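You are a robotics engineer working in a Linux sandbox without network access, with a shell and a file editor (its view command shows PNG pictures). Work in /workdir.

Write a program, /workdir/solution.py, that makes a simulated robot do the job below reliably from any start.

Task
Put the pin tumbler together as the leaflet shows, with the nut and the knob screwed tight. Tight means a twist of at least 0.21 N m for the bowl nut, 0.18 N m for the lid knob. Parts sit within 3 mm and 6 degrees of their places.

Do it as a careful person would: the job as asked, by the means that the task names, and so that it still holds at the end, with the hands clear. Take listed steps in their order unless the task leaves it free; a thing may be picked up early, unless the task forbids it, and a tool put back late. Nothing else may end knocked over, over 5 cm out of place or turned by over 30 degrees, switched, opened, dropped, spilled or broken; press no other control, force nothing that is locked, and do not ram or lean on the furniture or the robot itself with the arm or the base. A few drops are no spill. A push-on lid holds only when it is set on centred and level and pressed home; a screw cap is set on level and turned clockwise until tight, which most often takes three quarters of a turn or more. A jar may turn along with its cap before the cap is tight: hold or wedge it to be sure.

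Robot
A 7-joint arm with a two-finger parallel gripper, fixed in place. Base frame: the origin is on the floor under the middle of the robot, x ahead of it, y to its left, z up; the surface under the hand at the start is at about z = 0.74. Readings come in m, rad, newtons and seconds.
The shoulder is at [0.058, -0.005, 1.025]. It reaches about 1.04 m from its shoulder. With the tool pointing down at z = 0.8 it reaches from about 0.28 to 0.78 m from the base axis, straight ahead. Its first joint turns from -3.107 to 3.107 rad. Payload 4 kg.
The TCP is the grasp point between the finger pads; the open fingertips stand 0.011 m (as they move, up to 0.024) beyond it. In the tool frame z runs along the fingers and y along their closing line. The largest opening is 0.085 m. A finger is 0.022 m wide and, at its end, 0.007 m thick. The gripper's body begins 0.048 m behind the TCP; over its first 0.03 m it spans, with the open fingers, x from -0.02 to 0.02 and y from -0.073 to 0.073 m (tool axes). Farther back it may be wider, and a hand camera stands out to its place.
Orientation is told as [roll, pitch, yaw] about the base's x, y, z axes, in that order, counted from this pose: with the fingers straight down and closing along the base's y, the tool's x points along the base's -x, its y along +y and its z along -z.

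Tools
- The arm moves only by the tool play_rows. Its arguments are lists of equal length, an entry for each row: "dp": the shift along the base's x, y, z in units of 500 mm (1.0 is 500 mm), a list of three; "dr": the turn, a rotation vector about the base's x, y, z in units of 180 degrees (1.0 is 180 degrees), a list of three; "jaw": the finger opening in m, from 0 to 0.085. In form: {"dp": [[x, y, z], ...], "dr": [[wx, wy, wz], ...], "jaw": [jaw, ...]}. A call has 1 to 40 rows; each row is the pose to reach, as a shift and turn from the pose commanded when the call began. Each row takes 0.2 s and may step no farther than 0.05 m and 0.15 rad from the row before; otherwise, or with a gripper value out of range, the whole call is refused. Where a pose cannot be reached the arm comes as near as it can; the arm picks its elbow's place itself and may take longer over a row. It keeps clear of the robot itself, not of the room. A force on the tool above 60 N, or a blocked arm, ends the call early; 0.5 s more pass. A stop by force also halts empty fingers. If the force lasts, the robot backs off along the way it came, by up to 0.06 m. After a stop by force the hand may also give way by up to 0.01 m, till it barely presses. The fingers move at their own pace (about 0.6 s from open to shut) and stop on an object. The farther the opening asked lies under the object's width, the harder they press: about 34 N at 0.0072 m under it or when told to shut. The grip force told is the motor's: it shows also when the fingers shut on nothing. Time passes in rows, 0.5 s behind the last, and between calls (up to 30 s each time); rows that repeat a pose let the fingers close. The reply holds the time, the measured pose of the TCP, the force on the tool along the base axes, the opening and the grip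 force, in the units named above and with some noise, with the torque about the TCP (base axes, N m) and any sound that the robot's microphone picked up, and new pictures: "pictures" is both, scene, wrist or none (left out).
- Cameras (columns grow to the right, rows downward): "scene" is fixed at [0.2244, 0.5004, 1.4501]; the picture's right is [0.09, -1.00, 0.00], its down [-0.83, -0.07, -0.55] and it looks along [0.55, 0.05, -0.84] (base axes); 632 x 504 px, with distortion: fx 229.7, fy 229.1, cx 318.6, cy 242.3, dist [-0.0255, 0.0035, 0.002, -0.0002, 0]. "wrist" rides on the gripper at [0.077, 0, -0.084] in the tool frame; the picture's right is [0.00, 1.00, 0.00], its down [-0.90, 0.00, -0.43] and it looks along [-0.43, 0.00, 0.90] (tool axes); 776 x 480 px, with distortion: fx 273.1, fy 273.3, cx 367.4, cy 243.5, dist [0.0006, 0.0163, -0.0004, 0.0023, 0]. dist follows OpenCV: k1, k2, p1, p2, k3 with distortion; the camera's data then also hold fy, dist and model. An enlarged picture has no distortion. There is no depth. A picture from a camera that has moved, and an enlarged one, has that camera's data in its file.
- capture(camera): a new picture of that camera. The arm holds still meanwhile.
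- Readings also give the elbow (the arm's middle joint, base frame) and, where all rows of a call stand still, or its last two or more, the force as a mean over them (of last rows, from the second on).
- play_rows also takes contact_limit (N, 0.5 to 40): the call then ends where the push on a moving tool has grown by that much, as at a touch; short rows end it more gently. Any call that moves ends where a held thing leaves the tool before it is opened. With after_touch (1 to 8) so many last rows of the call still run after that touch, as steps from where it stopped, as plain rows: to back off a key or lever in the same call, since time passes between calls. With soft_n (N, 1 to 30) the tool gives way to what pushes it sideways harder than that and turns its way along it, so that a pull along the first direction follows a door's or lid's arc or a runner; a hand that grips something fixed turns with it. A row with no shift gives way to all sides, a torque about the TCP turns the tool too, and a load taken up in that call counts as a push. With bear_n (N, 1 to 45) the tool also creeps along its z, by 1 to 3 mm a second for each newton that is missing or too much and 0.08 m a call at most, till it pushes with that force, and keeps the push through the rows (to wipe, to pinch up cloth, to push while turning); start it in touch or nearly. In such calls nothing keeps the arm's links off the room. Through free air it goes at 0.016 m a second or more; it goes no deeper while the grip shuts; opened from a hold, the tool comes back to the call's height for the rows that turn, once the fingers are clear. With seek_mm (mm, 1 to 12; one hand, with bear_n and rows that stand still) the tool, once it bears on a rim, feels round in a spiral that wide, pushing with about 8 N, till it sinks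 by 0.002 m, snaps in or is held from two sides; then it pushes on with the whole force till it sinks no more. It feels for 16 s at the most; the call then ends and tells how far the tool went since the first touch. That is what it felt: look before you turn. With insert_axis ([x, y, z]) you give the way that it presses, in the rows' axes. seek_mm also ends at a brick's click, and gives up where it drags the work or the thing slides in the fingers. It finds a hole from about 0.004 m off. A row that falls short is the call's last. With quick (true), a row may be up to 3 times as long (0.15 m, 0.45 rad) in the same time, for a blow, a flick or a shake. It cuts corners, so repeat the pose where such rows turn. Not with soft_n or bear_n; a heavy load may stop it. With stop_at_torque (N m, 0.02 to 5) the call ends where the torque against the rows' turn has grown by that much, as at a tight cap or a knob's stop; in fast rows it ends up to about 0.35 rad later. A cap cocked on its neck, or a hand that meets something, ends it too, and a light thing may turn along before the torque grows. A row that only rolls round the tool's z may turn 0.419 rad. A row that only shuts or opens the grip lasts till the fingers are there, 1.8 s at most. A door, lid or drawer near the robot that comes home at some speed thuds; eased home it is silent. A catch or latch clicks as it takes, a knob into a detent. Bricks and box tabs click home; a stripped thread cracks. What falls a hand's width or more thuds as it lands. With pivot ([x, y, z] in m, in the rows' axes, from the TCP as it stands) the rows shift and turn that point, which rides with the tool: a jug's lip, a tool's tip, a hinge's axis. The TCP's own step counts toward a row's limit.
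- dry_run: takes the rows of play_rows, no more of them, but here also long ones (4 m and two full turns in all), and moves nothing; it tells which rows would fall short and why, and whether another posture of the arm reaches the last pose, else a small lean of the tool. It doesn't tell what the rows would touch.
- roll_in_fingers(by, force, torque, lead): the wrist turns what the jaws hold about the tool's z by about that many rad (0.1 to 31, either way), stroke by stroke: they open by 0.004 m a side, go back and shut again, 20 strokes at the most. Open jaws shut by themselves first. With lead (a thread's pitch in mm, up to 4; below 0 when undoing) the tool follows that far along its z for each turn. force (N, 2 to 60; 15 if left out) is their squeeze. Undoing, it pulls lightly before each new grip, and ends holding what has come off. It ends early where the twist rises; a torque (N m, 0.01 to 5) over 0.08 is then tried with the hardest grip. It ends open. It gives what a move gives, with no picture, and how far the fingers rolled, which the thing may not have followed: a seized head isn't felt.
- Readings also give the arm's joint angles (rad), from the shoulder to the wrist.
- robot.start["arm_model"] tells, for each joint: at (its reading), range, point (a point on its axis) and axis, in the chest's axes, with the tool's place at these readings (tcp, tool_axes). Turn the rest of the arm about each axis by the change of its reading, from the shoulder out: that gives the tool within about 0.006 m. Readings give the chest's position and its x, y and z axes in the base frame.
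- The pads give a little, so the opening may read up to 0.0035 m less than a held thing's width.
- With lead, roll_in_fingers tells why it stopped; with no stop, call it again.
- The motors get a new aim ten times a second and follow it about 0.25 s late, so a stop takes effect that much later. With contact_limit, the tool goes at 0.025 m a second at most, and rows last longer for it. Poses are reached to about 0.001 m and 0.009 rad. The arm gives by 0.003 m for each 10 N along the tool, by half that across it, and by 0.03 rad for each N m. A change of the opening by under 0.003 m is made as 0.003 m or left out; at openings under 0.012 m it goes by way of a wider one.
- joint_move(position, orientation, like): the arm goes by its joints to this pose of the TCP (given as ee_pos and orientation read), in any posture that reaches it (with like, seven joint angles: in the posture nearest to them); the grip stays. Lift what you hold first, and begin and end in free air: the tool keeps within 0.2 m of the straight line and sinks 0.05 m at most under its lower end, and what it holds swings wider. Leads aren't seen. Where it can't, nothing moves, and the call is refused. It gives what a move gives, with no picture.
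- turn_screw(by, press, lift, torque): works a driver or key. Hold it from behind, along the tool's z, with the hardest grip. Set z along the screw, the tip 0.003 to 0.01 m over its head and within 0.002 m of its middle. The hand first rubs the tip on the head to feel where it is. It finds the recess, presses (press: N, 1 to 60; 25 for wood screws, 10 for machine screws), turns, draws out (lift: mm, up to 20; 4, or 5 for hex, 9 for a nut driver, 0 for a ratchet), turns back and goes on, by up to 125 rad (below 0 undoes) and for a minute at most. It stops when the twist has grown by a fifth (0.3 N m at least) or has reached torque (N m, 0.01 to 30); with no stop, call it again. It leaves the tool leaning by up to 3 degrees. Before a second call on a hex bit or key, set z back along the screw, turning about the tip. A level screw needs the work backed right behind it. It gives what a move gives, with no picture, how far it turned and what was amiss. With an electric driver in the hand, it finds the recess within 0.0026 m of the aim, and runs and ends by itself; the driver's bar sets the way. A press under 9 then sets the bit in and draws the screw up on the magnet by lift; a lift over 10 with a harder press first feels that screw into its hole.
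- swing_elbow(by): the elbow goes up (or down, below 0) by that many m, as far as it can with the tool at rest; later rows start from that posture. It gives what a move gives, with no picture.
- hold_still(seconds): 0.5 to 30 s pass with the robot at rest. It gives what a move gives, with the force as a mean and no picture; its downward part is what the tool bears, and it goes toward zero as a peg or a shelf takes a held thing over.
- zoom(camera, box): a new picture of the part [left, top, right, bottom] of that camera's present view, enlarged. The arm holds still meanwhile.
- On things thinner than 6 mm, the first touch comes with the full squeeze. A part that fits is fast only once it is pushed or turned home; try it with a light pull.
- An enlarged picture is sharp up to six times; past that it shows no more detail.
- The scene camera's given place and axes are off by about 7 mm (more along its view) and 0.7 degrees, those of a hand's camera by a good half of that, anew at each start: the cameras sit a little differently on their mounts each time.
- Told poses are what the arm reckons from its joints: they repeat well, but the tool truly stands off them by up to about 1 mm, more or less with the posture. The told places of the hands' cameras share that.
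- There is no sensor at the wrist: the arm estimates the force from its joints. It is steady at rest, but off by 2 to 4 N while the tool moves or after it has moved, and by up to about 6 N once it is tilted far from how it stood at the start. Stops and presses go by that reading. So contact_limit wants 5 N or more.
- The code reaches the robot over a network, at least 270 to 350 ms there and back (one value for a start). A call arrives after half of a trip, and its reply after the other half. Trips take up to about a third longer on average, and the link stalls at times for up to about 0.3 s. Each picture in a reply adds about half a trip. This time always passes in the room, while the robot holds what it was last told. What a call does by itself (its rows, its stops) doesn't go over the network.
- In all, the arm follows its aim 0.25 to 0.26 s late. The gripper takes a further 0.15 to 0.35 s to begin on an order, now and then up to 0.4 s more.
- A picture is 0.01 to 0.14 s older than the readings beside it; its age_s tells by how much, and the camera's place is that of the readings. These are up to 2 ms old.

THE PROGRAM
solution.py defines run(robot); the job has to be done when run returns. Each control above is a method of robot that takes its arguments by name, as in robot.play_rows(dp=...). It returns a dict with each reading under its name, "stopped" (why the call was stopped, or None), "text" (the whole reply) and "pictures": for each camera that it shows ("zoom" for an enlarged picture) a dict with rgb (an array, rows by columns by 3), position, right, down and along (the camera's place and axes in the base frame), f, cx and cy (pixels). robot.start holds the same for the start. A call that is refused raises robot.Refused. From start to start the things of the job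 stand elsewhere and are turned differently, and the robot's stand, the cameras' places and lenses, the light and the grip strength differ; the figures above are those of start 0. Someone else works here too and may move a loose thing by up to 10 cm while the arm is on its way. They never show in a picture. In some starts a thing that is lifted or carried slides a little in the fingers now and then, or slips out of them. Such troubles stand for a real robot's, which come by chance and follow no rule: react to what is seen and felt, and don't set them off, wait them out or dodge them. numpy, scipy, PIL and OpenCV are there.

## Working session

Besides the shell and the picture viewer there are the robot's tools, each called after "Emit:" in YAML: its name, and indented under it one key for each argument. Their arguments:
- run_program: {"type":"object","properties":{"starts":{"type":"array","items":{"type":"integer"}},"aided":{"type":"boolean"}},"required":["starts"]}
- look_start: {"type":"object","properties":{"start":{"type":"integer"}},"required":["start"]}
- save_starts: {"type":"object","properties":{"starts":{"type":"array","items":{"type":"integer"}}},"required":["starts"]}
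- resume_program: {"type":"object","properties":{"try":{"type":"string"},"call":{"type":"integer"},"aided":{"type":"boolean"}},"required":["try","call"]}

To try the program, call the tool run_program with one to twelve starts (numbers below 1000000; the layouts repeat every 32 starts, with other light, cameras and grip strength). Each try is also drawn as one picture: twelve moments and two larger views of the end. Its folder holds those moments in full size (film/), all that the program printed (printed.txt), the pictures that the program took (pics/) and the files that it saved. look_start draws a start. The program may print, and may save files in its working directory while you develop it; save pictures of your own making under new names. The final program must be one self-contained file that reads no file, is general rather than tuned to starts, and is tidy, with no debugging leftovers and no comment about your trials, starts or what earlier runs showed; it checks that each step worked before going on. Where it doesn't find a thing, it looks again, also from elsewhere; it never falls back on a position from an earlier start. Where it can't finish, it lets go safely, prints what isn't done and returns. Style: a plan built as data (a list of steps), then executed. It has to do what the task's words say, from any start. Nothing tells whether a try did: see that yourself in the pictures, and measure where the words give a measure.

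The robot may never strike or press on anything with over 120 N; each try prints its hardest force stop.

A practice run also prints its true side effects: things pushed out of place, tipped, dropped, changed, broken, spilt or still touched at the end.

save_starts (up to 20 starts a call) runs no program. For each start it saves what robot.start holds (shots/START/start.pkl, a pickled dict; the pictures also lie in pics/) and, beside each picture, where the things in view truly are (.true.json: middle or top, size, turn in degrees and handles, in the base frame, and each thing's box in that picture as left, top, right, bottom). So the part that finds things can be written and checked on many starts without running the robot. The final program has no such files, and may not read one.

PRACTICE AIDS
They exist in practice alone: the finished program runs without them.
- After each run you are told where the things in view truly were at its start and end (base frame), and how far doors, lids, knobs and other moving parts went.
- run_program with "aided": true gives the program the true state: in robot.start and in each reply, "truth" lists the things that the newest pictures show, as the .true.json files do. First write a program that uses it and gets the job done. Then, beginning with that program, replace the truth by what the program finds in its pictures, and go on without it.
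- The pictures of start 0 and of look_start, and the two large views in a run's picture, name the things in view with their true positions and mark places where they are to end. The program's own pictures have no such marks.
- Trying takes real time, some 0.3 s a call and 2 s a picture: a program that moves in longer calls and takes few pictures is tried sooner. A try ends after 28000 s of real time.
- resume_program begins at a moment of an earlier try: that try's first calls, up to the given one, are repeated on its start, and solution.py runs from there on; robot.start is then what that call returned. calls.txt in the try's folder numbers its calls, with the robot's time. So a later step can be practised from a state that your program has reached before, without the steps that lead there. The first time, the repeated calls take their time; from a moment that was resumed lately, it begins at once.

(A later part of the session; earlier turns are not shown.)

```bash
cd /workdir; echo == 0; awk '/STEP put spring 4/{f=1} f' runs/020_start0/log.txt | grep -v '   arm' | cut -c1-200; echo == 6; grep -n -B12 -A6 'above 60\|force on the tool above\|stops so far: 1' runs/020_start6/log.txt | head -40 | cut -c1-250
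```

```text
== 0
 424.7 STEP put spring 4
 431.8  measure #65 spring q 0.92 [558.7 151.4 748. ] yaw -43 tilt 0.0 off [-0.5 -0.3  0. ] TRUE [559 152] foot 748 yaw -43 tilt 0
 436.6  measure #66 spring q 0.96 [557.9 151.8 748. ] yaw -43 tilt 0.0 off [-0.8  0.4  0. ] TRUE [559 152] foot 748 yaw -43 tilt 0
 439.0 DROP at row 3 of 14
 441.2 TROUBLE the spring has slipped out of the fingers
 444.3  measure #67 base q 0.90 [545.  374.8 740. ] yaw -1 tilt 0.0 off [0.4 0.4 0. ] TRUE [544 375] foot 740 yaw -45 tilt 0
 444.3  SEARCH #69 spring at [555.9 174.7 740. ]
 451.5  SIGHT spring q 0.45 [559.  204.6 749.5] yaw 50 tilt 90.0 mid [571.1 219.2 749.5] TRUE [573 222] foot 738 yaw -44 tilt 90
 451.5  TURNOVER grip [568.4 211.8 771.1] yaw -68 tilt 160.2 tw 0.5 crowd 0.01 strain 0.5 goal [422.9 403.7 749.5] yaw -119 tilt 90.0 crowd 0.00 strain 2.1
 484.8 TROUBLE the spring lay on its side and has been set down anew
 491.3  measure #70 base q 0.91 [544.6 375.  740. ] yaw -1 tilt 0.0 off [-0.   0.7  0. ] TRUE [544 375] foot 740 yaw -45 tilt 0
 491.3  SEARCH #72 spring at [423.2 403.8 749.7]
 497.3  SIGHT spring q 0.79 [486.  376.1 783.8] yaw 0 tilt 0.0 mid [486.  376.1 802.8] TRUE [485 376] foot 790 yaw -17 tilt 0
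 503.5  measure #73 spring q 0.65 [484.5 369.8 783.8] yaw 0 tilt 0.0 off [-1.6 -6.2  0. ] TRUE [485 376] foot 790 yaw -17 tilt 0
 508.5  measure #74 spring q 0.59 None off None TRUE [485 376] foot 790 yaw -17 tilt 0
 513.8  measure #75 base q 0.84 [544.9 373.9 740. ] yaw -0 tilt 0.0 off [ 0.3 -0.4  0. ] TRUE [544 375] foot 740 yaw -45 tilt 0
 513.8  held #76 spring q 0.62 [544.8 314.8 850.3] yaw -51 tilt 0.3 change(tool) [ 0.   0.3 -2.2] [0. 0. 0.] TRUE [549 318] foot 854 yaw -68 tilt 0
 516.8  held #77 spring q 0.69 [544.1 315.2 807.2] yaw -51 tilt 0.2 change(tool) [ 0.   0.1 -0.1] [ 0.  0. -0.] TRUE [548 318] foot 811 yaw -68 tilt 0
 519.2  held #78 spring q 0.62 [544.6 314.6 799.2] yaw -51 tilt 0.2 change(tool) [ 0.1  0.2 -0.1] [-0.  0. -0.] TRUE [549 318] foot 803 yaw -69 tilt 0
 521.2  held #79 spring q 0.58 None TRUE [549 318] foot 803 yaw -69 tilt 0
 524.1  held #80 spring q 0.68 [544.4 314.4 807.4] yaw -51 tilt 0.3 change(tool) [-0.   0.2 -0.2] [ 0. -0. -0.] TRUE [548 318] foot 811 yaw -69 tilt 0
 527.5  held #81 spring q 0.66 [545.9 315.7 798.8] yaw -51 tilt 0.2 change(tool) [0.1 0.1 0.2] [ 0. -0. -0.] TRUE [550 319] foot 803 yaw -69 tilt 2
 529.6  held #82 spring q 0.65 [546.1 315.9 798.9] yaw -51 tilt 0.2 change(tool) [ 0.1  0.  -0.1] [ 0. -0.  0.] TRUE [550 319] foot 803 yaw -69 tilt 2
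 531.1  held #83 spring q 0.66 [545.8 315.5 807.8] yaw -51 tilt 0.4 change(tool) [ 0.1  0.  -0.1] [0. 0. 0.] TRUE [549 319] foot 811 yaw -69 tilt 2
 532.8  held #84 spring q 0.69 [542.9 314.2 806.7] yaw -51 tilt 0.5 change(tool) [ 0.1  0.  -0.1] [0. 0. 0.] TRUE [547 318] foot 810 yaw -69 tilt 2
 535.8  held #85 spring q 0.68 [541.4 312.6 786.9] yaw -51 tilt 0.6 change(tool) [ 0.1  0.  -0.2] [-0.  0.  0.] TRUE [545 316] foot 790 yaw -69 tilt 2
 539.6  measure #86 spring q 0.91 [544.6 314.5 790. ] yaw -51 tilt 0.0 off [ 0.4 -0.4  0. ] TRUE [544 316] foot 790 yaw -69 tilt 0
 539.6 STEP stand clear
 544.2 END
== 6
255- 415.2    arm [483.  447.5 842.9] lean 0 tw 0.0 F [-0.1, -0.3, -0.5] Tz -0.04 op 18.5 q [-0.1  0.1  1.1 -0. ] miss [-3.  -0.3 -0.8] 0.3 
256- 415.2  held #84 spring q 0.84 [482.7 446.8 806.1] yaw 80 tilt 0.3 change(tool) [-0.1 -0.   0.1] [-0.  0. -0.] TRUE [482 445] foot 803 yaw 34 tilt 1
257- 416.9    arm [486.1 445.9 844.5] lean 0 tw 0.0 F [-0.1, 0.0, -0.6] Tz 0.00 op 18.5 q [-0.1  0.1  1.1 -0. ] miss [ 0.6 -0.1  0.7] 0.3 
258- 416.9  held #85 spring q 0.84 [485.6 445.4 807.6] yaw 80 tilt 0.3 change(tool) [-0.2 -0.   0.1] [-0.  0.  0.] TRUE [484 443] foot 805 yaw 34 tilt 0
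259- 419.8    arm [486.6 447.4 829.5] lean 0 tw 0.0 F [0.2, 2.4, 1.0] Tz 0.18 op 18.5 q [-0.1  0.1  1.1 -0. ] miss [ 0.9  1.4 11.1] 0.3 stopped in row 7: the force on the tool changed by as much as was asked; the commanded pose now lies on the ro
260- 419.8  held #86 spring q 0.85 [486.1 447.  792.5] yaw 80 tilt 0.4 change(tool) [-0. -0.  0.] [-0.  0.  0.] TRUE [485 445] foot 790 yaw 34 tilt 0
261- 422.0    arm [486.5 447.2 829.6] lean 1 tw 0.0 F [0.1, 2.5, 1.0] Tz 0.16 op 18.5 q [-0.1  0.1  1.1 -0. ] miss [-0.1 -0.2 10.6] 0.3 stopped in row 3: the force on the tool changed by as much as was asked; the commanded pose now lies on the ro
262- 422.0  held #87 spring q 0.85 [486.2 447.  792.7] yaw 80 tilt 0.6 change(tool) [ 0. -0. -0.] [ 0. -0.  0.] TRUE [485 445] foot 790 yaw 34 tilt 0
263- 424.6    arm [485.9 446.3 844.1] lean 0 tw 0.0 F [-0.4, -1.4, -0.9] Tz -0.08 op 18.5 q [-0.1  0.1  1.1 -0. ] miss [-0.6 -0.9  0.2] 0.5 
264- 424.6 TROUBLE the spring does not go down to its place
265- 427.0    arm [486.4 446.3 884.3] lean 0 tw 0.0 F [-0.5, -0.7, -0.7] Tz -0.09 op 18.5 q [-0.1  0.1  1.2 -0. ] miss [ 0.1 -0.6 -0.7] 0.5 
266- 432.4    arm [544.2 268.7 947.5] lean 90 tw 0.9 F [3.4, 1.3, 2.5] Tz -0.69 op 18.5 q [0.4 0.9 1.8 0.3] miss [-0.1 -1.2 -0.5] 0.2 
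267: 434.4    arm [541.7 261.9 872.5] lean 84 tw 0.9 F [3.0, -2.1, 1.9] Tz -0.47 op 18.5 q [0.3 0.8 1.7 0.2] miss [-2.6 -8.  82.7] 7.6 stops so far: 1, the hardest at 65 N | stopped in row 5: the force on the tool passed its limit at 65 N (the readin
268- 434.4 TROUBLE the arm was held up: stopped in row 5: the force on the tool passed its limit at 65 N (the readings are from after the stop); the commanded pose is now the measured one
269: 435.4    arm [542.  263.2 873.3] lean 85 tw 0.9 F [2.2, -1.4, 2.6] Tz -0.32 op 18.5 q [0.3 0.8 1.7 0.2] miss [  0.3   1.3 138.1] 0.6 stops so far: 1, the hardest at 65 N | stopped in row 1: the force on the tool changed by as much as was asked; 
270: 437.0    arm [541.9 263.2 873.6] lean 85 tw 0.9 F [1.7, -0.2, 3.3] Tz -0.38 op 34.8 q [0.3 0.8 1.7 0.2] miss [-0.1  0.   0.3] 0.1 heard: thud | stops so far: 1, the hardest at 65 N
271: 438.6    arm [542.6 261.5 914.6] lean 85 tw 0.9 F [4.1, -1.6, 1.6] Tz -0.58 op 34.8 q [0.4 0.9 1.8 0.2] miss [ 0.6 -1.7  0.2] 0.8 stops so far: 1, the hardest at 65 N
272: 440.7    arm [ 542.7  262.1 1019.7] lean 85 tw 0.9 F [2.5, 0.3, 1.3] Tz -0.51 op 34.8 q [0.4 0.9 1.8 0.4] miss [ 0.5 -0.6  0.2] 0.5 stops so far: 1, the hardest at 65 N
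273: 445.3    arm [ 519.5  422.8 1030.4] lean 25 tw -0.0 F [-0.5, 2.3, -0.5] Tz -0.24 op 85.1 q [-0.   0.   0.9 -0. ] miss [ 0.4 -0.8 -0. ] 0.4 stops so far: 1, the hardest at 65 N
274- 445.3  measure #88 base q 0.88 [543.3 446.8 740. ] yaw -1 tilt 0.0 off [-0.3  0.7  0. ] TRUE [544 446] foot 740 yaw -45 tilt 0
275- 445.3  SEARCH #90 spring at [557.6 229.8 870.5]
276: 449.6    arm [ 521.6  109.3 1030.6] lean 25 tw -0.0 F [-1.2, 1.9, 0.9] Tz -0.31 op 85.1 q [ 0.1 -0.   0.7  0. ] miss [-0.  -1.1  0.2] 0.4 stops so far: 1, the hardest at 65 N
277: 452.3    arm [ 443.1  280.9 1029.9] lean 25 tw 0.0 F [-0.3, 2.4, 0.4] Tz -0.25 op 85.1 q [-0.1  0.   0.7 -0. ] miss [-0.1  0.8 -0.5] 0.5 stops so far: 1, the hardest at 65 N
278- 452.3  SIGHT spring q 0.46 [628.3 204.8 749.5] yaw 147 tilt 90.0 mid [612.4 215.2 749.5] TRUE [611 216] foot 736 yaw 54 tilt 90
279- 452.3  TURNOVER grip [621.3 209.7 768.5] yaw 148 tilt 150.0 tw -0.9 crowd 0.04 strain 0.9 goal [535.9 299.2 740. ] yaw 86 tilt 0.0 crowd 0.00 strain 0.4
280: 465.7    arm [621.2 209.6 851.6] lean 30 tw -0.9 F [-1.0, 1.3, -1.2] Tz 0.10 op 35.2 q [ 0.2 -0.5  1.8 -0.7] miss [-0.1 -0.1  0.8] 0.2 stops so far: 1, the hardest at 65 N
281: 467.1    arm [621.1 209.6 809.2] lean 30 tw -0.9 F [-1.1, 1.1, -1.9] Tz 0.05 op 35.2 q [ 0.2 -0.5  1.7 -0.7] miss [-0.2 -0.1 -0.3] 0.3 stops so far: 1, the hardest at 65 N
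282: 469.8    arm [620.9 209.4 769. ] lean 30 tw -0.9 F [-0.8, 1.0, -2.5] Tz 0.18 op 35.2 q [ 0.2 -0.5  1.7 -0.6] miss [-0.4 -0.3  0.5] 0.2 stops so far: 1, the hardest at 65 N
283: 471.6    arm [621.1 209.3 769.4] lean 30 tw -0.9 F [-0.2, 1.1, -1.9] Tz 0.13 op 18.5 q [ 0.2 -0.5  1.7 -0.6] miss [-0.1 -0.3  0.8] 0.4 stops so far: 1, the hardest at 65 N
284: 474.3    arm [621.7 208.9 850.5] lean 30 tw -0.9 F [-0.5, 1.5, -2.8] Tz 0.12 op 18.5 q [ 0.2 -0.5  1.8 -0.7] miss [ 0.5 -0.6 -1. ] 0.4 stops so far: 1, the hardest at 65 N
285: 480.8    arm [524.8 284.1 852.2] lean 60 tw 0.4 F [-0.3, 7.4, -0.9] Tz -0.81 op 18.5 q [-1.2 -0.2 -0.7  1.5] miss [ 0.   0.3 -0.3] 0.2 stops so far: 1, the hardest at 65 N
286: 483.2    arm [524.7 283.2 785. ] lean 60 tw 0.4 F [-1.2, 7.0, -0.8] Tz -0.74 op 18.5 q [-1.1 -0.1 -0.7  1.5] miss [-0.1 -0.6  0.5] 0.2 stops so far: 1, the hardest at 65 N
287: 485.3    arm [525.2 283.7 771.9] lean 60 tw 0.4 F [-1.0, 7.1, 0.1] Tz -0.78 op 18.5 q [-1.1 -0.1 -0.7  1.6] miss [ 0.4  0.1 15.7] 0.1 stops so far: 1, the hardest at 65 N | stopped in row 6: the force on the tool changed by as much as was asked;
288: 487.1    arm [525.1 284.  772. ] lean 60 tw 0.4 F [-1.3, 7.6, 0.1] Tz -0.73 op 34.4 q [-1.1 -0.1 -0.7  1.6] miss [-0.1  0.3  0.1] 0.1 stops so far: 1, the hardest at 65 N
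289: 488.9    arm [524.8 284.  812.8] lean 60 tw 0.4 F [-0.9, 8.0, -0.6] Tz -0.89 op 34.8 q [-1.1 -0.2 -0.7  1.5] miss [-0.4  0.2 -0.1] 0.1 stops so far: 1, the hardest at 65 N
290- 488.9 TROUBLE the spring lay on its side and has been set down anew
291: 490.6    arm [525.2 284.1 871.4] lean 60 tw 0.4 F [-1.6, 6.2, -0.6] Tz -0.81 op 34.8 q [-1.2 -0.3 -0.6  1.5] miss [0.1 0.2 0.4] 0.1 stops so far: 1, the hardest at 65 N
292: 494.3    arm [ 519.   423.6 1030.8] lean 25 tw 0.0 F [-0.8, 2.3, -0.4] Tz -0.28 op 85.1 q [ 0.6 -0.4  0.9  0.3] miss [-0.1  0.   0.4] 0.2 stops so far: 1, the hardest at 65 N
293- 494.3  measure #91 base q 0.88 [543.4 446.6 740. ] yaw -1 tilt 0.0 off [-0.2  0.5  0. ] TRUE [544 446] foot 740 yaw -45 tilt 0
294- 494.3  SEARCH #93 spring at [536.3 299.1 742.4]
```

```bash
cd /workdir; for s in 6 10; do echo == $s;  awk '/STEP put spring 3/{f=1} /STEP put spring 4/{f=0} f' runs/020_start$s/log.txt | grep -v '   arm' | cut -c1-190; done; echo == 13; awk '/STEP put spring 4/{f=1} f' runs/020_start13/log.txt | grep -v '   arm' | cut -c1-190
```

```text
== 6
 307.2 STEP put spring 3
 315.0  measure #60 spring q 0.23 None off None TRUE [611 117] foot 748 yaw -46 tilt 0
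 320.1  measure #61 board q 0.99 [614.3 113.7 740. ] yaw -46 tilt 0.0 off [-0.1 -0.1  0. ] TRUE [615 113] foot 740 yaw -46 tilt 0
 320.1  SEARCH #63 spring at [582.9 145.9 748. ]
 325.7  SIGHT spring q 0.31 [559.4 236.2 749.5] yaw 115 tilt 90.0 mid [551.5 253.5 749.5] TRUE [551 251] foot 736 yaw 23 tilt 90
 325.7  TURNOVER grip [555.  242.3 771.2] yaw -52 tilt 144.4 tw 1.2 crowd 0.02 strain 1.2 goal [605.1 342.8 749.5] yaw -33 tilt 90.0 crowd 0.00 strain 0.5
 347.5 DROP at row 0 of 11
 349.2 TROUBLE the spring has slipped out of the fingers
 352.2  measure #64 base q 0.89 [543.3 446.8 740. ] yaw -1 tilt 0.0 off [-0.4  0.7  0. ] TRUE [544 446] foot 740 yaw -45 tilt 0
 352.2  SEARCH #66 spring at [559.7 238.3 740. ]
 359.3  SIGHT spring q 0.64 [607.3 119.7 754. ] yaw 0 tilt 0.0 mid [607.3 119.7 773. ] TRUE [611 117] foot 748 yaw -46 tilt 0
 365.8  measure #67 spring q 0.68 [613.9 114.9 754. ] yaw 0 tilt 0.0 off [ 6.6 -4.8  0. ] TRUE [611 117] foot 748 yaw -46 tilt 0
 371.2  measure #68 spring q 0.52 None off None TRUE [611 117] foot 748 yaw -46 tilt 0
 377.7  measure #69 base q 0.87 [544.2 445.3 740. ] yaw -0 tilt 0.0 off [ 0.5 -0.8  0. ] TRUE [544 446] foot 740 yaw -45 tilt 0
 377.7  held #70 spring q 0.57 None TRUE [482 444] foot 842 yaw 34 tilt 0
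 381.8  held #71 spring q 0.62 [485.2 446.7 805.4] yaw 80 tilt 0.2 change(tool) [-0.1  0.1  2.4] [-0.  0.  0.] TRUE [483 444] foot 802 yaw 34 tilt 0
 387.7  held #72 spring q 0.68 [486.5 447.8 794.1] yaw 80 tilt 0.9 change(tool) [-0.1 -0.   0. ] [-0.  0. -0.] TRUE [484 445] foot 790 yaw 34 tilt 1
 389.7  held #73 spring q 0.76 [486.4 447.8 793.8] yaw 80 tilt 0.9 change(tool) [-0.1 -0.   0.1] [ 0.  0. -0.] TRUE [484 445] foot 790 yaw 34 tilt 1
 391.5  held #74 spring q 0.68 [486.4 447.6 807. ] yaw 80 tilt 0.8 change(tool) [-0.1 -0.   0.1] [-0.  0. -0.] TRUE [484 445] foot 803 yaw 34 tilt 1
 396.4  held #75 spring q 0.77 [486.4 448.2 793.8] yaw 80 tilt 0.9 change(tool) [-0.1  0.   0.1] [ 0.  0. -0.] TRUE [484 445] foot 790 yaw 34 tilt 1
 398.4  held #76 spring q 0.83 [486.3 448.2 793.7] yaw 80 tilt 1.0 change(tool) [-0.1  0.   0.1] [ 0. -0. -0.] TRUE [484 445] foot 790 yaw 34 tilt 1
 400.2  held #77 spring q 0.70 [484.5 447.5 806.7] yaw 80 tilt 0.8 change(tool) [-0.1 -0.   0.1] [ 0. -0.  0.] TRUE [483 445] foot 803 yaw 34 tilt 1
 401.9  held #78 spring q 0.76 [482.2 445.  806.5] yaw 80 tilt 0.1 change(tool) [-0.1 -0.   0.1] [ 0. -0. -0.] TRUE [481 443] foot 803 yaw 34 tilt 0
 405.0  held #79 spring q 0.86 [483.3 445.4 806. ] yaw 80 tilt 0.1 change(tool) [-0.1 -0.   0.1] [-0.  0. -0.] TRUE [482 443] foot 803 yaw 34 tilt 0
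 406.7  held #80 spring q 0.79 [483.3 445.1 806.9] yaw 80 tilt 0.1 change(tool) [-0.1  0.   0.1] [ 0. -0. -0.] TRUE [482 443] foot 804 yaw 34 tilt 0
 408.3  held #81 spring q 0.85 [483.1 447.  806.9] yaw 80 tilt 0.1 change(tool) [-0.1  0.   0.1] [-0.  0.  0.] TRUE [482 445] foot 804 yaw 34 tilt 0
 411.1  held #82 spring q 0.88 [486.  447.3 792.9] yaw 80 tilt 0.5 change(tool) [-0. -0.  0.] [ 0. -0.  0.] TRUE [484 445] foot 790 yaw 34 tilt 0
 413.3  held #83 spring q 0.89 [486.  447.2 793. ] yaw 80 tilt 0.3 change(tool) [-0. -0.  0.] [ 0. -0. -0.] TRUE [484 446] foot 790 yaw 34 tilt 1
 415.2  held #84 spring q 0.84 [482.7 446.8 806.1] yaw 80 tilt 0.3 change(tool) [-0.1 -0.   0.1] [-0.  0. -0.] TRUE [482 445] foot 803 yaw 34 tilt 1
 416.9  held #85 spring q 0.84 [485.6 445.4 807.6] yaw 80 tilt 0.3 change(tool) [-0.2 -0.   0.1] [-0.  0.  0.] TRUE [484 443] foot 805 yaw 34 tilt 0
 419.8  held #86 spring q 0.85 [486.1 447.  792.5] yaw 80 tilt 0.4 change(tool) [-0. -0.  0.] [-0.  0.  0.] TRUE [485 445] foot 790 yaw 34 tilt 0
 422.0  held #87 spring q 0.85 [486.2 447.  792.7] yaw 80 tilt 0.6 change(tool) [ 0. -0. -0.] [ 0. -0.  0.] TRUE [485 445] foot 790 yaw 34 tilt 0
 424.6 TROUBLE the spring does not go down to its place
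 434.4 TROUBLE the arm was held up: stopped in row 5: the force on the tool passed its limit at 65 N (the readings are from after the stop); the commanded pose is now the measured one
 445.3  measure #88 base q 0.88 [543.3 446.8 740. ] yaw -1 tilt 0.0 off [-0.3  0.7  0. ] TRUE [544 446] foot 740 yaw -45 tilt 0
 445.3  SEARCH #90 spring at [557.6 229.8 870.5]
 452.3  SIGHT spring q 0.46 [628.3 204.8 749.5] yaw 147 tilt 90.0 mid [612.4 215.2 749.5] TRUE [611 216] foot 736 yaw 54 tilt 90
 452.3  TURNOVER grip [621.3 209.7 768.5] yaw 148 tilt 150.0 tw -0.9 crowd 0.04 strain 0.9 goal [535.9 299.2 740. ] yaw 86 tilt 0.0 crowd 0.00 strain 0.4
 488.9 TROUBLE the spring lay on its side and has been set down anew
 494.3  measure #91 base q 0.88 [543.4 446.6 740. ] yaw -1 tilt 0.0 off [-0.2  0.5  0. ] TRUE [544 446] foot 740 yaw -45 tilt 0
 494.3  SEARCH #93 spring at [536.3 299.1 742.4]
 501.0  SIGHT spring q 0.86 [536.4 300.3 740. ] yaw 0 tilt 0.0 mid [536.4 300.3 759. ] TRUE [537 300] foot 740 yaw -171 tilt 0
 506.4  measure #94 spring q 0.89 [536.4 300.  740. ] yaw 0 tilt 0.0 off [ 0.  -0.3  0. ] TRUE [537 300] foot 740 yaw -171 tilt 0
 511.3  measure #95 spring q 0.84 [536.3 299.8 740. ] yaw 0 tilt 0.0 off [-0.1 -0.2  0. ] TRUE [537 300] foot 740 yaw -171 tilt 0
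 517.2  measure #96 base q 0.88 [544.  445.4 740. ] yaw -0 tilt 0.0 off [ 0.3 -0.7  0. ] TRUE [544 446] foot 740 yaw -45 tilt 0
 517.2  held #97 spring q 0.87 [483.6 446.9 846.3] yaw -5 tilt 0.3 change(tool) [0.  0.1 0.2] [-0. -0.  0.] TRUE [484 447] foot 848 yaw -176 tilt 0
 520.2  held #98 spring q 0.94 [484.  446.2 806.4] yaw -5 tilt 0.2 change(tool) [-0.  0.  0.] [-0.  0. -0.] TRUE [484 447] foot 807 yaw -176 tilt 0
 523.1  held #99 spring q 0.97 [484.3 445.9 789.7] yaw -5 tilt 0.2 change(tool) [-0.  0.  0.] [0. 0. 0.] TRUE [485 446] foot 790 yaw -176 tilt 0
 527.0  measure #100 spring q 0.95 [484.7 446.2 790. ] yaw -5 tilt 0.0 off [ 0.4 -0.2  0. ] TRUE [485 446] foot 790 yaw -176 tilt 0
== 10
 169.0 STEP put spring 3
 178.1  measure #39 spring q 0.81 [534.2 112.4 748. ] yaw -42 tilt 0.0 off [0.4 1.7 0. ] TRUE [535 112] foot 748 yaw -43 tilt 0
 183.0  measure #40 spring q 0.82 [533.9 112.2 748. ] yaw -42 tilt 0.0 off [-0.3 -0.2  0. ] TRUE [535 112] foot 748 yaw -43 tilt 0
 185.4 DROP at row 2 of 16
 187.4 TROUBLE the spring has slipped out of the fingers
 190.6  measure #41 base q 0.88 [508.9 339.  740. ] yaw 1 tilt 0.0 off [0.3 0.  0. ] TRUE [509 340] foot 740 yaw -45 tilt 0
 190.6  SEARCH #43 spring at [524.4 137.1 740. ]
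 197.4  SEARCH #45 spring at [555.6  31.6 740. ]
 211.8  SIGHT spring q 0.63 [516.  150.4 754. ] yaw 0 tilt 0.0 mid [516.  150.4 773. ] TRUE [518 155] foot 748 yaw -24 tilt 0
 216.8  measure #46 spring q 0.66 [521.4 155.6 754. ] yaw 0 tilt 0.0 off [5.4 5.2 0. ] TRUE [518 155] foot 748 yaw -24 tilt 0
 221.9  measure #47 spring q 0.51 None off None TRUE [519 155] foot 748 yaw -24 tilt 0
 226.7  measure #48 base q 0.90 [508.5 339.6 740. ] yaw 0 tilt 0.0 off [-0.2  0.7  0. ] TRUE [509 340] foot 740 yaw -45 tilt 0
 226.7  held #49 spring q 0.55 None TRUE [447 337] foot 842 yaw -1 tilt 0
 230.7  held #50 spring q 0.55 None TRUE [448 337] foot 802 yaw -1 tilt 0
 236.8  held #51 spring q 0.55 None TRUE [445 336] foot 803 yaw -1 tilt 0
 239.7  held #52 spring q 0.57 None TRUE [446 336] foot 803 yaw -1 tilt 0
 242.4  held #53 spring q 0.59 None TRUE [448 338] foot 801 yaw -1 tilt 0
 249.4  held #54 spring q 0.66 [451.6 340.8 793.3] yaw 23 tilt 0.5 change(tool) [-0.2 -0.1  2.4] [ 0.  0. -0.] TRUE [449 339] foot 790 yaw -1 tilt 1
 251.4  held #55 spring q 0.69 [451.5 340.8 793.1] yaw 23 tilt 0.5 change(tool) [-0.1 -0.1  0.2] [ 0.  0. -0.] TRUE [449 339] foot 790 yaw -1 tilt 1
 253.2  held #56 spring q 0.57 None TRUE [449 339] foot 804 yaw -1 tilt 1
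 256.0  held #57 spring q 0.60 None TRUE [446 336] foot 804 yaw -1 tilt 0
 259.2  held #58 spring q 0.60 None TRUE [447 336] foot 803 yaw -1 tilt 0
 262.1  held #59 spring q 0.60 None TRUE [447 336] foot 803 yaw -1 tilt 0
 269.3  held #60 spring q 0.71 [451.2 340.8 793.1] yaw 23 tilt 0.5 change(tool) [-0.1  0.   0.1] [ 0. -0. -0.] TRUE [449 339] foot 790 yaw -1 tilt 1
 271.3  held #61 spring q 0.75 [451.2 340.6 793.1] yaw 23 tilt 0.5 change(tool) [-0.1  0.   0.1] [-0. -0. -0.] TRUE [449 339] foot 790 yaw -1 tilt 1
 273.1  held #62 spring q 0.63 [450.9 340.4 807. ] yaw 23 tilt 0.5 change(tool) [-0.1  0.   0.1] [-0. -0.  0.] TRUE [449 339] foot 804 yaw -1 tilt 1
 274.7  held #63 spring q 0.68 [450.4 337.3 806.8] yaw 23 tilt 0.2 change(tool) [-0.1 -0.   0.1] [-0. -0. -0.] TRUE [448 337] foot 804 yaw -1 tilt 0
 277.5  held #64 spring q 0.74 [451.2 340.3 793. ] yaw 23 tilt 0.4 change(tool) [-0.   0.   0.1] [ 0. -0. -0.] TRUE [449 339] foot 790 yaw -1 tilt 0
 279.6  held #65 spring q 0.78 [451.2 340.3 792.9] yaw 23 tilt 0.6 change(tool) [-0. -0.  0.] [0. 0. 0.] TRUE [449 339] foot 790 yaw -1 tilt 1
 281.4 TROUBLE the spring does not go down to its place
 300.1  measure #66 base q 0.88 [508.7 338.9 740. ] yaw 1 tilt 0.0 off [ 0. -0.  0.] TRUE [509 340] foot 740 yaw -45 tilt 0
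 300.1  SEARCH #68 spring at [534.7 112.2 750.9]
 307.2  SIGHT spring q 0.65 [531.2 113.5 748. ] yaw 0 tilt 0.0 mid [531.2 113.5 767. ] TRUE [533 114] foot 748 yaw -67 tilt 0
 313.8  measure #69 spring q 0.94 [531.9 113.5 748. ] yaw 0 tilt 0.0 off [0.7 0.1 0. ] TRUE [533 114] foot 748 yaw -67 tilt 0
 318.9  measure #70 spring q 0.84 [531.3 113.4 748. ] yaw 0 tilt 0.0 off [-0.6 -0.2  0. ] TRUE [533 113] foot 748 yaw -67 tilt 0
 325.3  measure #71 base q 0.90 [508.6 339.6 740. ] yaw 0 tilt 0.0 off [-0.   0.6  0. ] TRUE [509 340] foot 740 yaw -45 tilt 0
 325.3  held #72 spring q 0.91 [449.  338.9 847.9] yaw 80 tilt 0.3 change(tool) [ 0.1 -0.2 -0. ] [0. 0. 0.] TRUE [450 340] foot 848 yaw 14 tilt 0
 328.1  held #73 spring q 0.87 [448.5 338.2 806.3] yaw 81 tilt 0.2 change(tool) [-0.  -0.1 -0. ] [-0.  0. -0.] TRUE [450 339] foot 807 yaw 14 tilt 0
 331.9  held #74 spring q 0.88 [449.2 338.6 789.8] yaw 81 tilt 0.1 change(tool) [ 0. -0. -0.] [-0.  0. -0.] TRUE [450 340] foot 790 yaw 14 tilt 0
 335.8  measure #75 spring q 0.92 [449.7 339.  790. ] yaw 81 tilt 0.0 off [0.4 0.5 0. ] TRUE [450 340] foot 790 yaw 14 tilt 0
== 13
 495.6 STEP put spring 4
 502.9  measure #70 spring q 0.89 [620.9 121.2 748. ] yaw -44 tilt 0.0 off [-0.8  0.2  0. ] TRUE [621 121] foot 748 yaw -44 tilt 0
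 507.8  measure #71 spring q 0.85 [621.2 121.2 748. ] yaw -44 tilt 0.0 off [0.3 0.1 0. ] TRUE [621 121] foot 748 yaw -44 tilt 0
 510.3 DROP at row 6 of 15
 513.1 TROUBLE the spring has slipped out of the fingers
 516.0  measure #72 base q 0.91 [581.  411.3 740. ] yaw -0 tilt 0.0 off [0.4 0.6 0. ] TRUE [580 410] foot 740 yaw -45 tilt 0
 516.0  SEARCH #74 spring at [603.3 221.9 740. ]
 523.0  SIGHT spring q 0.38 [602.3 254.  749.5] yaw 83 tilt 90.0 mid [604.7 272.8 749.5] TRUE [604 271] foot 736 yaw -10 tilt 90
 523.0  TURNOVER grip [603.7 262.4 768.5] yaw 84 tilt 150.0 tw -2.1 crowd 0.02 strain 2.1 goal [593. 268. 740.] yaw 138 tilt 0.0 crowd 0.00 strain 0.3
 560.0 TROUBLE the spring lay on its side and has been set down anew
 565.5  measure #75 base q 0.92 [580.8 411.4 740. ] yaw -0 tilt 0.0 off [0.2 0.7 0. ] 
 565.5  SEARCH #77 spring at [593.2 267.6 739.1]
 572.5  SIGHT spring q 0.98 [593.5 267.1 740. ] yaw 0 tilt 0.0 mid [593.5 267.1 759. ] 
 578.4  measure #78 spring q 1.00 [593.1 266.3 740. ] yaw 0 tilt 0.0 off [-0.4 -0.7  0. ] 
 583.6  measure #79 spring q 0.95 [592.9 266.  740. ] yaw 0 tilt 0.0 off [-0.2 -0.4  0. ] TRUE [593 267] foot 740 yaw 88 tilt 180
 588.6  measure #80 base q 0.81 [580.2 410.4 740. ] yaw -0 tilt 0.0 off [-0.4 -0.3  0. ] TRUE [580 410] foot 740 yaw -45 tilt 0
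 588.6  held #81 spring q 0.35 None TRUE [582 352] foot 824 yaw 57 tilt 179
 592.8  held #82 spring q 0.35 None TRUE [580 351] foot 790 yaw 55 tilt 179
 596.1  held #83 spring q 0.32 None TRUE [581 352] foot 790 yaw 54 tilt 178
 599.4  held #84 spring q 0.89 [581.7 352.2 791.6] yaw -28 tilt 0.1 change(tool) [ 0.  -0.1 16.8] [ 0. -0.  0.] TRUE [580 352] foot 790 yaw 51 tilt 178
 601.5 TROUBLE the spring does not keep its place in the fingers
 618.5  measure #85 base q 0.91 [581.  411.4 740. ] yaw -0 tilt 0.0 off [0.4 0.7 0. ] TRUE [580 410] foot 740 yaw -45 tilt 0
 618.5  SEARCH #87 spring at [621.1 121.5 748.9]
 626.0  SIGHT spring q 0.98 [620.2 121.4 748. ] yaw 0 tilt 0.0 mid [620.2 121.4 767. ] TRUE [620 121] foot 748 yaw 35 tilt 180
 632.7  measure #88 spring q 0.87 [620.  121.4 748. ] yaw 0 tilt 0.0 off [-0.2 -0.1  0. ] TRUE [620 121] foot 748 yaw 35 tilt 180
 637.6  measure #89 spring q 0.94 [619.6 121.9 748. ] yaw 0 tilt 0.0 off [-0.3  0.5  0. ] TRUE [620 121] foot 748 yaw 35 tilt 180
 644.0  measure #90 base q 0.84 [580.  410.4 740. ] yaw -0 tilt 0.0 off [-0.6 -0.3  0. ] TRUE [580 410] foot 740 yaw -45 tilt 0
 644.0  held #91 spring q 0.83 [581.  351.6 847.6] yaw 80 tilt 0.1 change(tool) [ 0.1  0.1 -0.1] [0. 0. 0.] TRUE [581 352] foot 848 yaw 114 tilt 180
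 646.9  held #92 spring q 1.00 [580.5 350.8 806.6] yaw 80 tilt 0.1 change(tool) [-0.   0.1 -0.1] [ 0.  0. -0.] TRUE [581 351] foot 807 yaw 114 tilt 180
 650.3  held #93 spring q 0.98 [580.8 351.1 800. ] yaw 80 tilt 0.1 change(tool) [-0.   0.   0.1] [-0.  0. -0.] TRUE [581 351] foot 800 yaw 114 tilt 180
 652.3  held #94 spring q 0.97 [580.  351.1 799. ] yaw 80 tilt 0.1 change(tool) [-0.   0.   0.1] [-0. -0. -0.] TRUE [580 351] foot 799 yaw 114 tilt 180
 653.9  held #95 spring q 1.00 [580.2 351.6 806.7] yaw 80 tilt 0.2 change(tool) [-0.  0.  0.] [-0.  0. -0.] TRUE [580 352] foot 807 yaw 114 tilt 180
 658.4  held #96 spring q 0.97 [581.1 351.4 800.9] yaw 80 tilt 0.0 change(tool) [-0.  0.  0.] [-0. -0. -0.] TRUE [581 352] foot 801 yaw 114 tilt 180
 660.5  held #97 spring q 0.95 [581.1 351.6 800.6] yaw 80 tilt 0.1 change(tool) [-0.  0.  0.] [ 0. -0.  0.] TRUE [581 352] foot 801 yaw 114 tilt 180
 662.1  held #98 spring q 0.94 [581.6 352.6 806.6] yaw 80 tilt 0.2 change(tool) [-0.   0.   0.1] [-0. -0. -0.] TRUE [582 353] foot 807 yaw 114 tilt 180
 663.8  held #99 spring q 0.95 [579.8 351.  806.9] yaw 80 tilt 0.1 change(tool) [-0. -0. -0.] [ 0.  0. -0.] TRUE [580 352] foot 807 yaw 115 tilt 180
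 670.1  held #100 spring q 0.94 [579.6 350.7 789.6] yaw 80 tilt 0.2 change(tool) [-0.   0.   0.1] [ 0.  0. -0.] TRUE [580 351] foot 790 yaw 115 tilt 180
 674.1  measure #101 spring q 0.94 [580.3 351.  790. ] yaw 80 tilt 0.0 off [-0.3 -0.3  0. ] TRUE [580 351] foot 790 yaw 115 tilt 180
 674.1 STEP stand clear
 678.6 END
```

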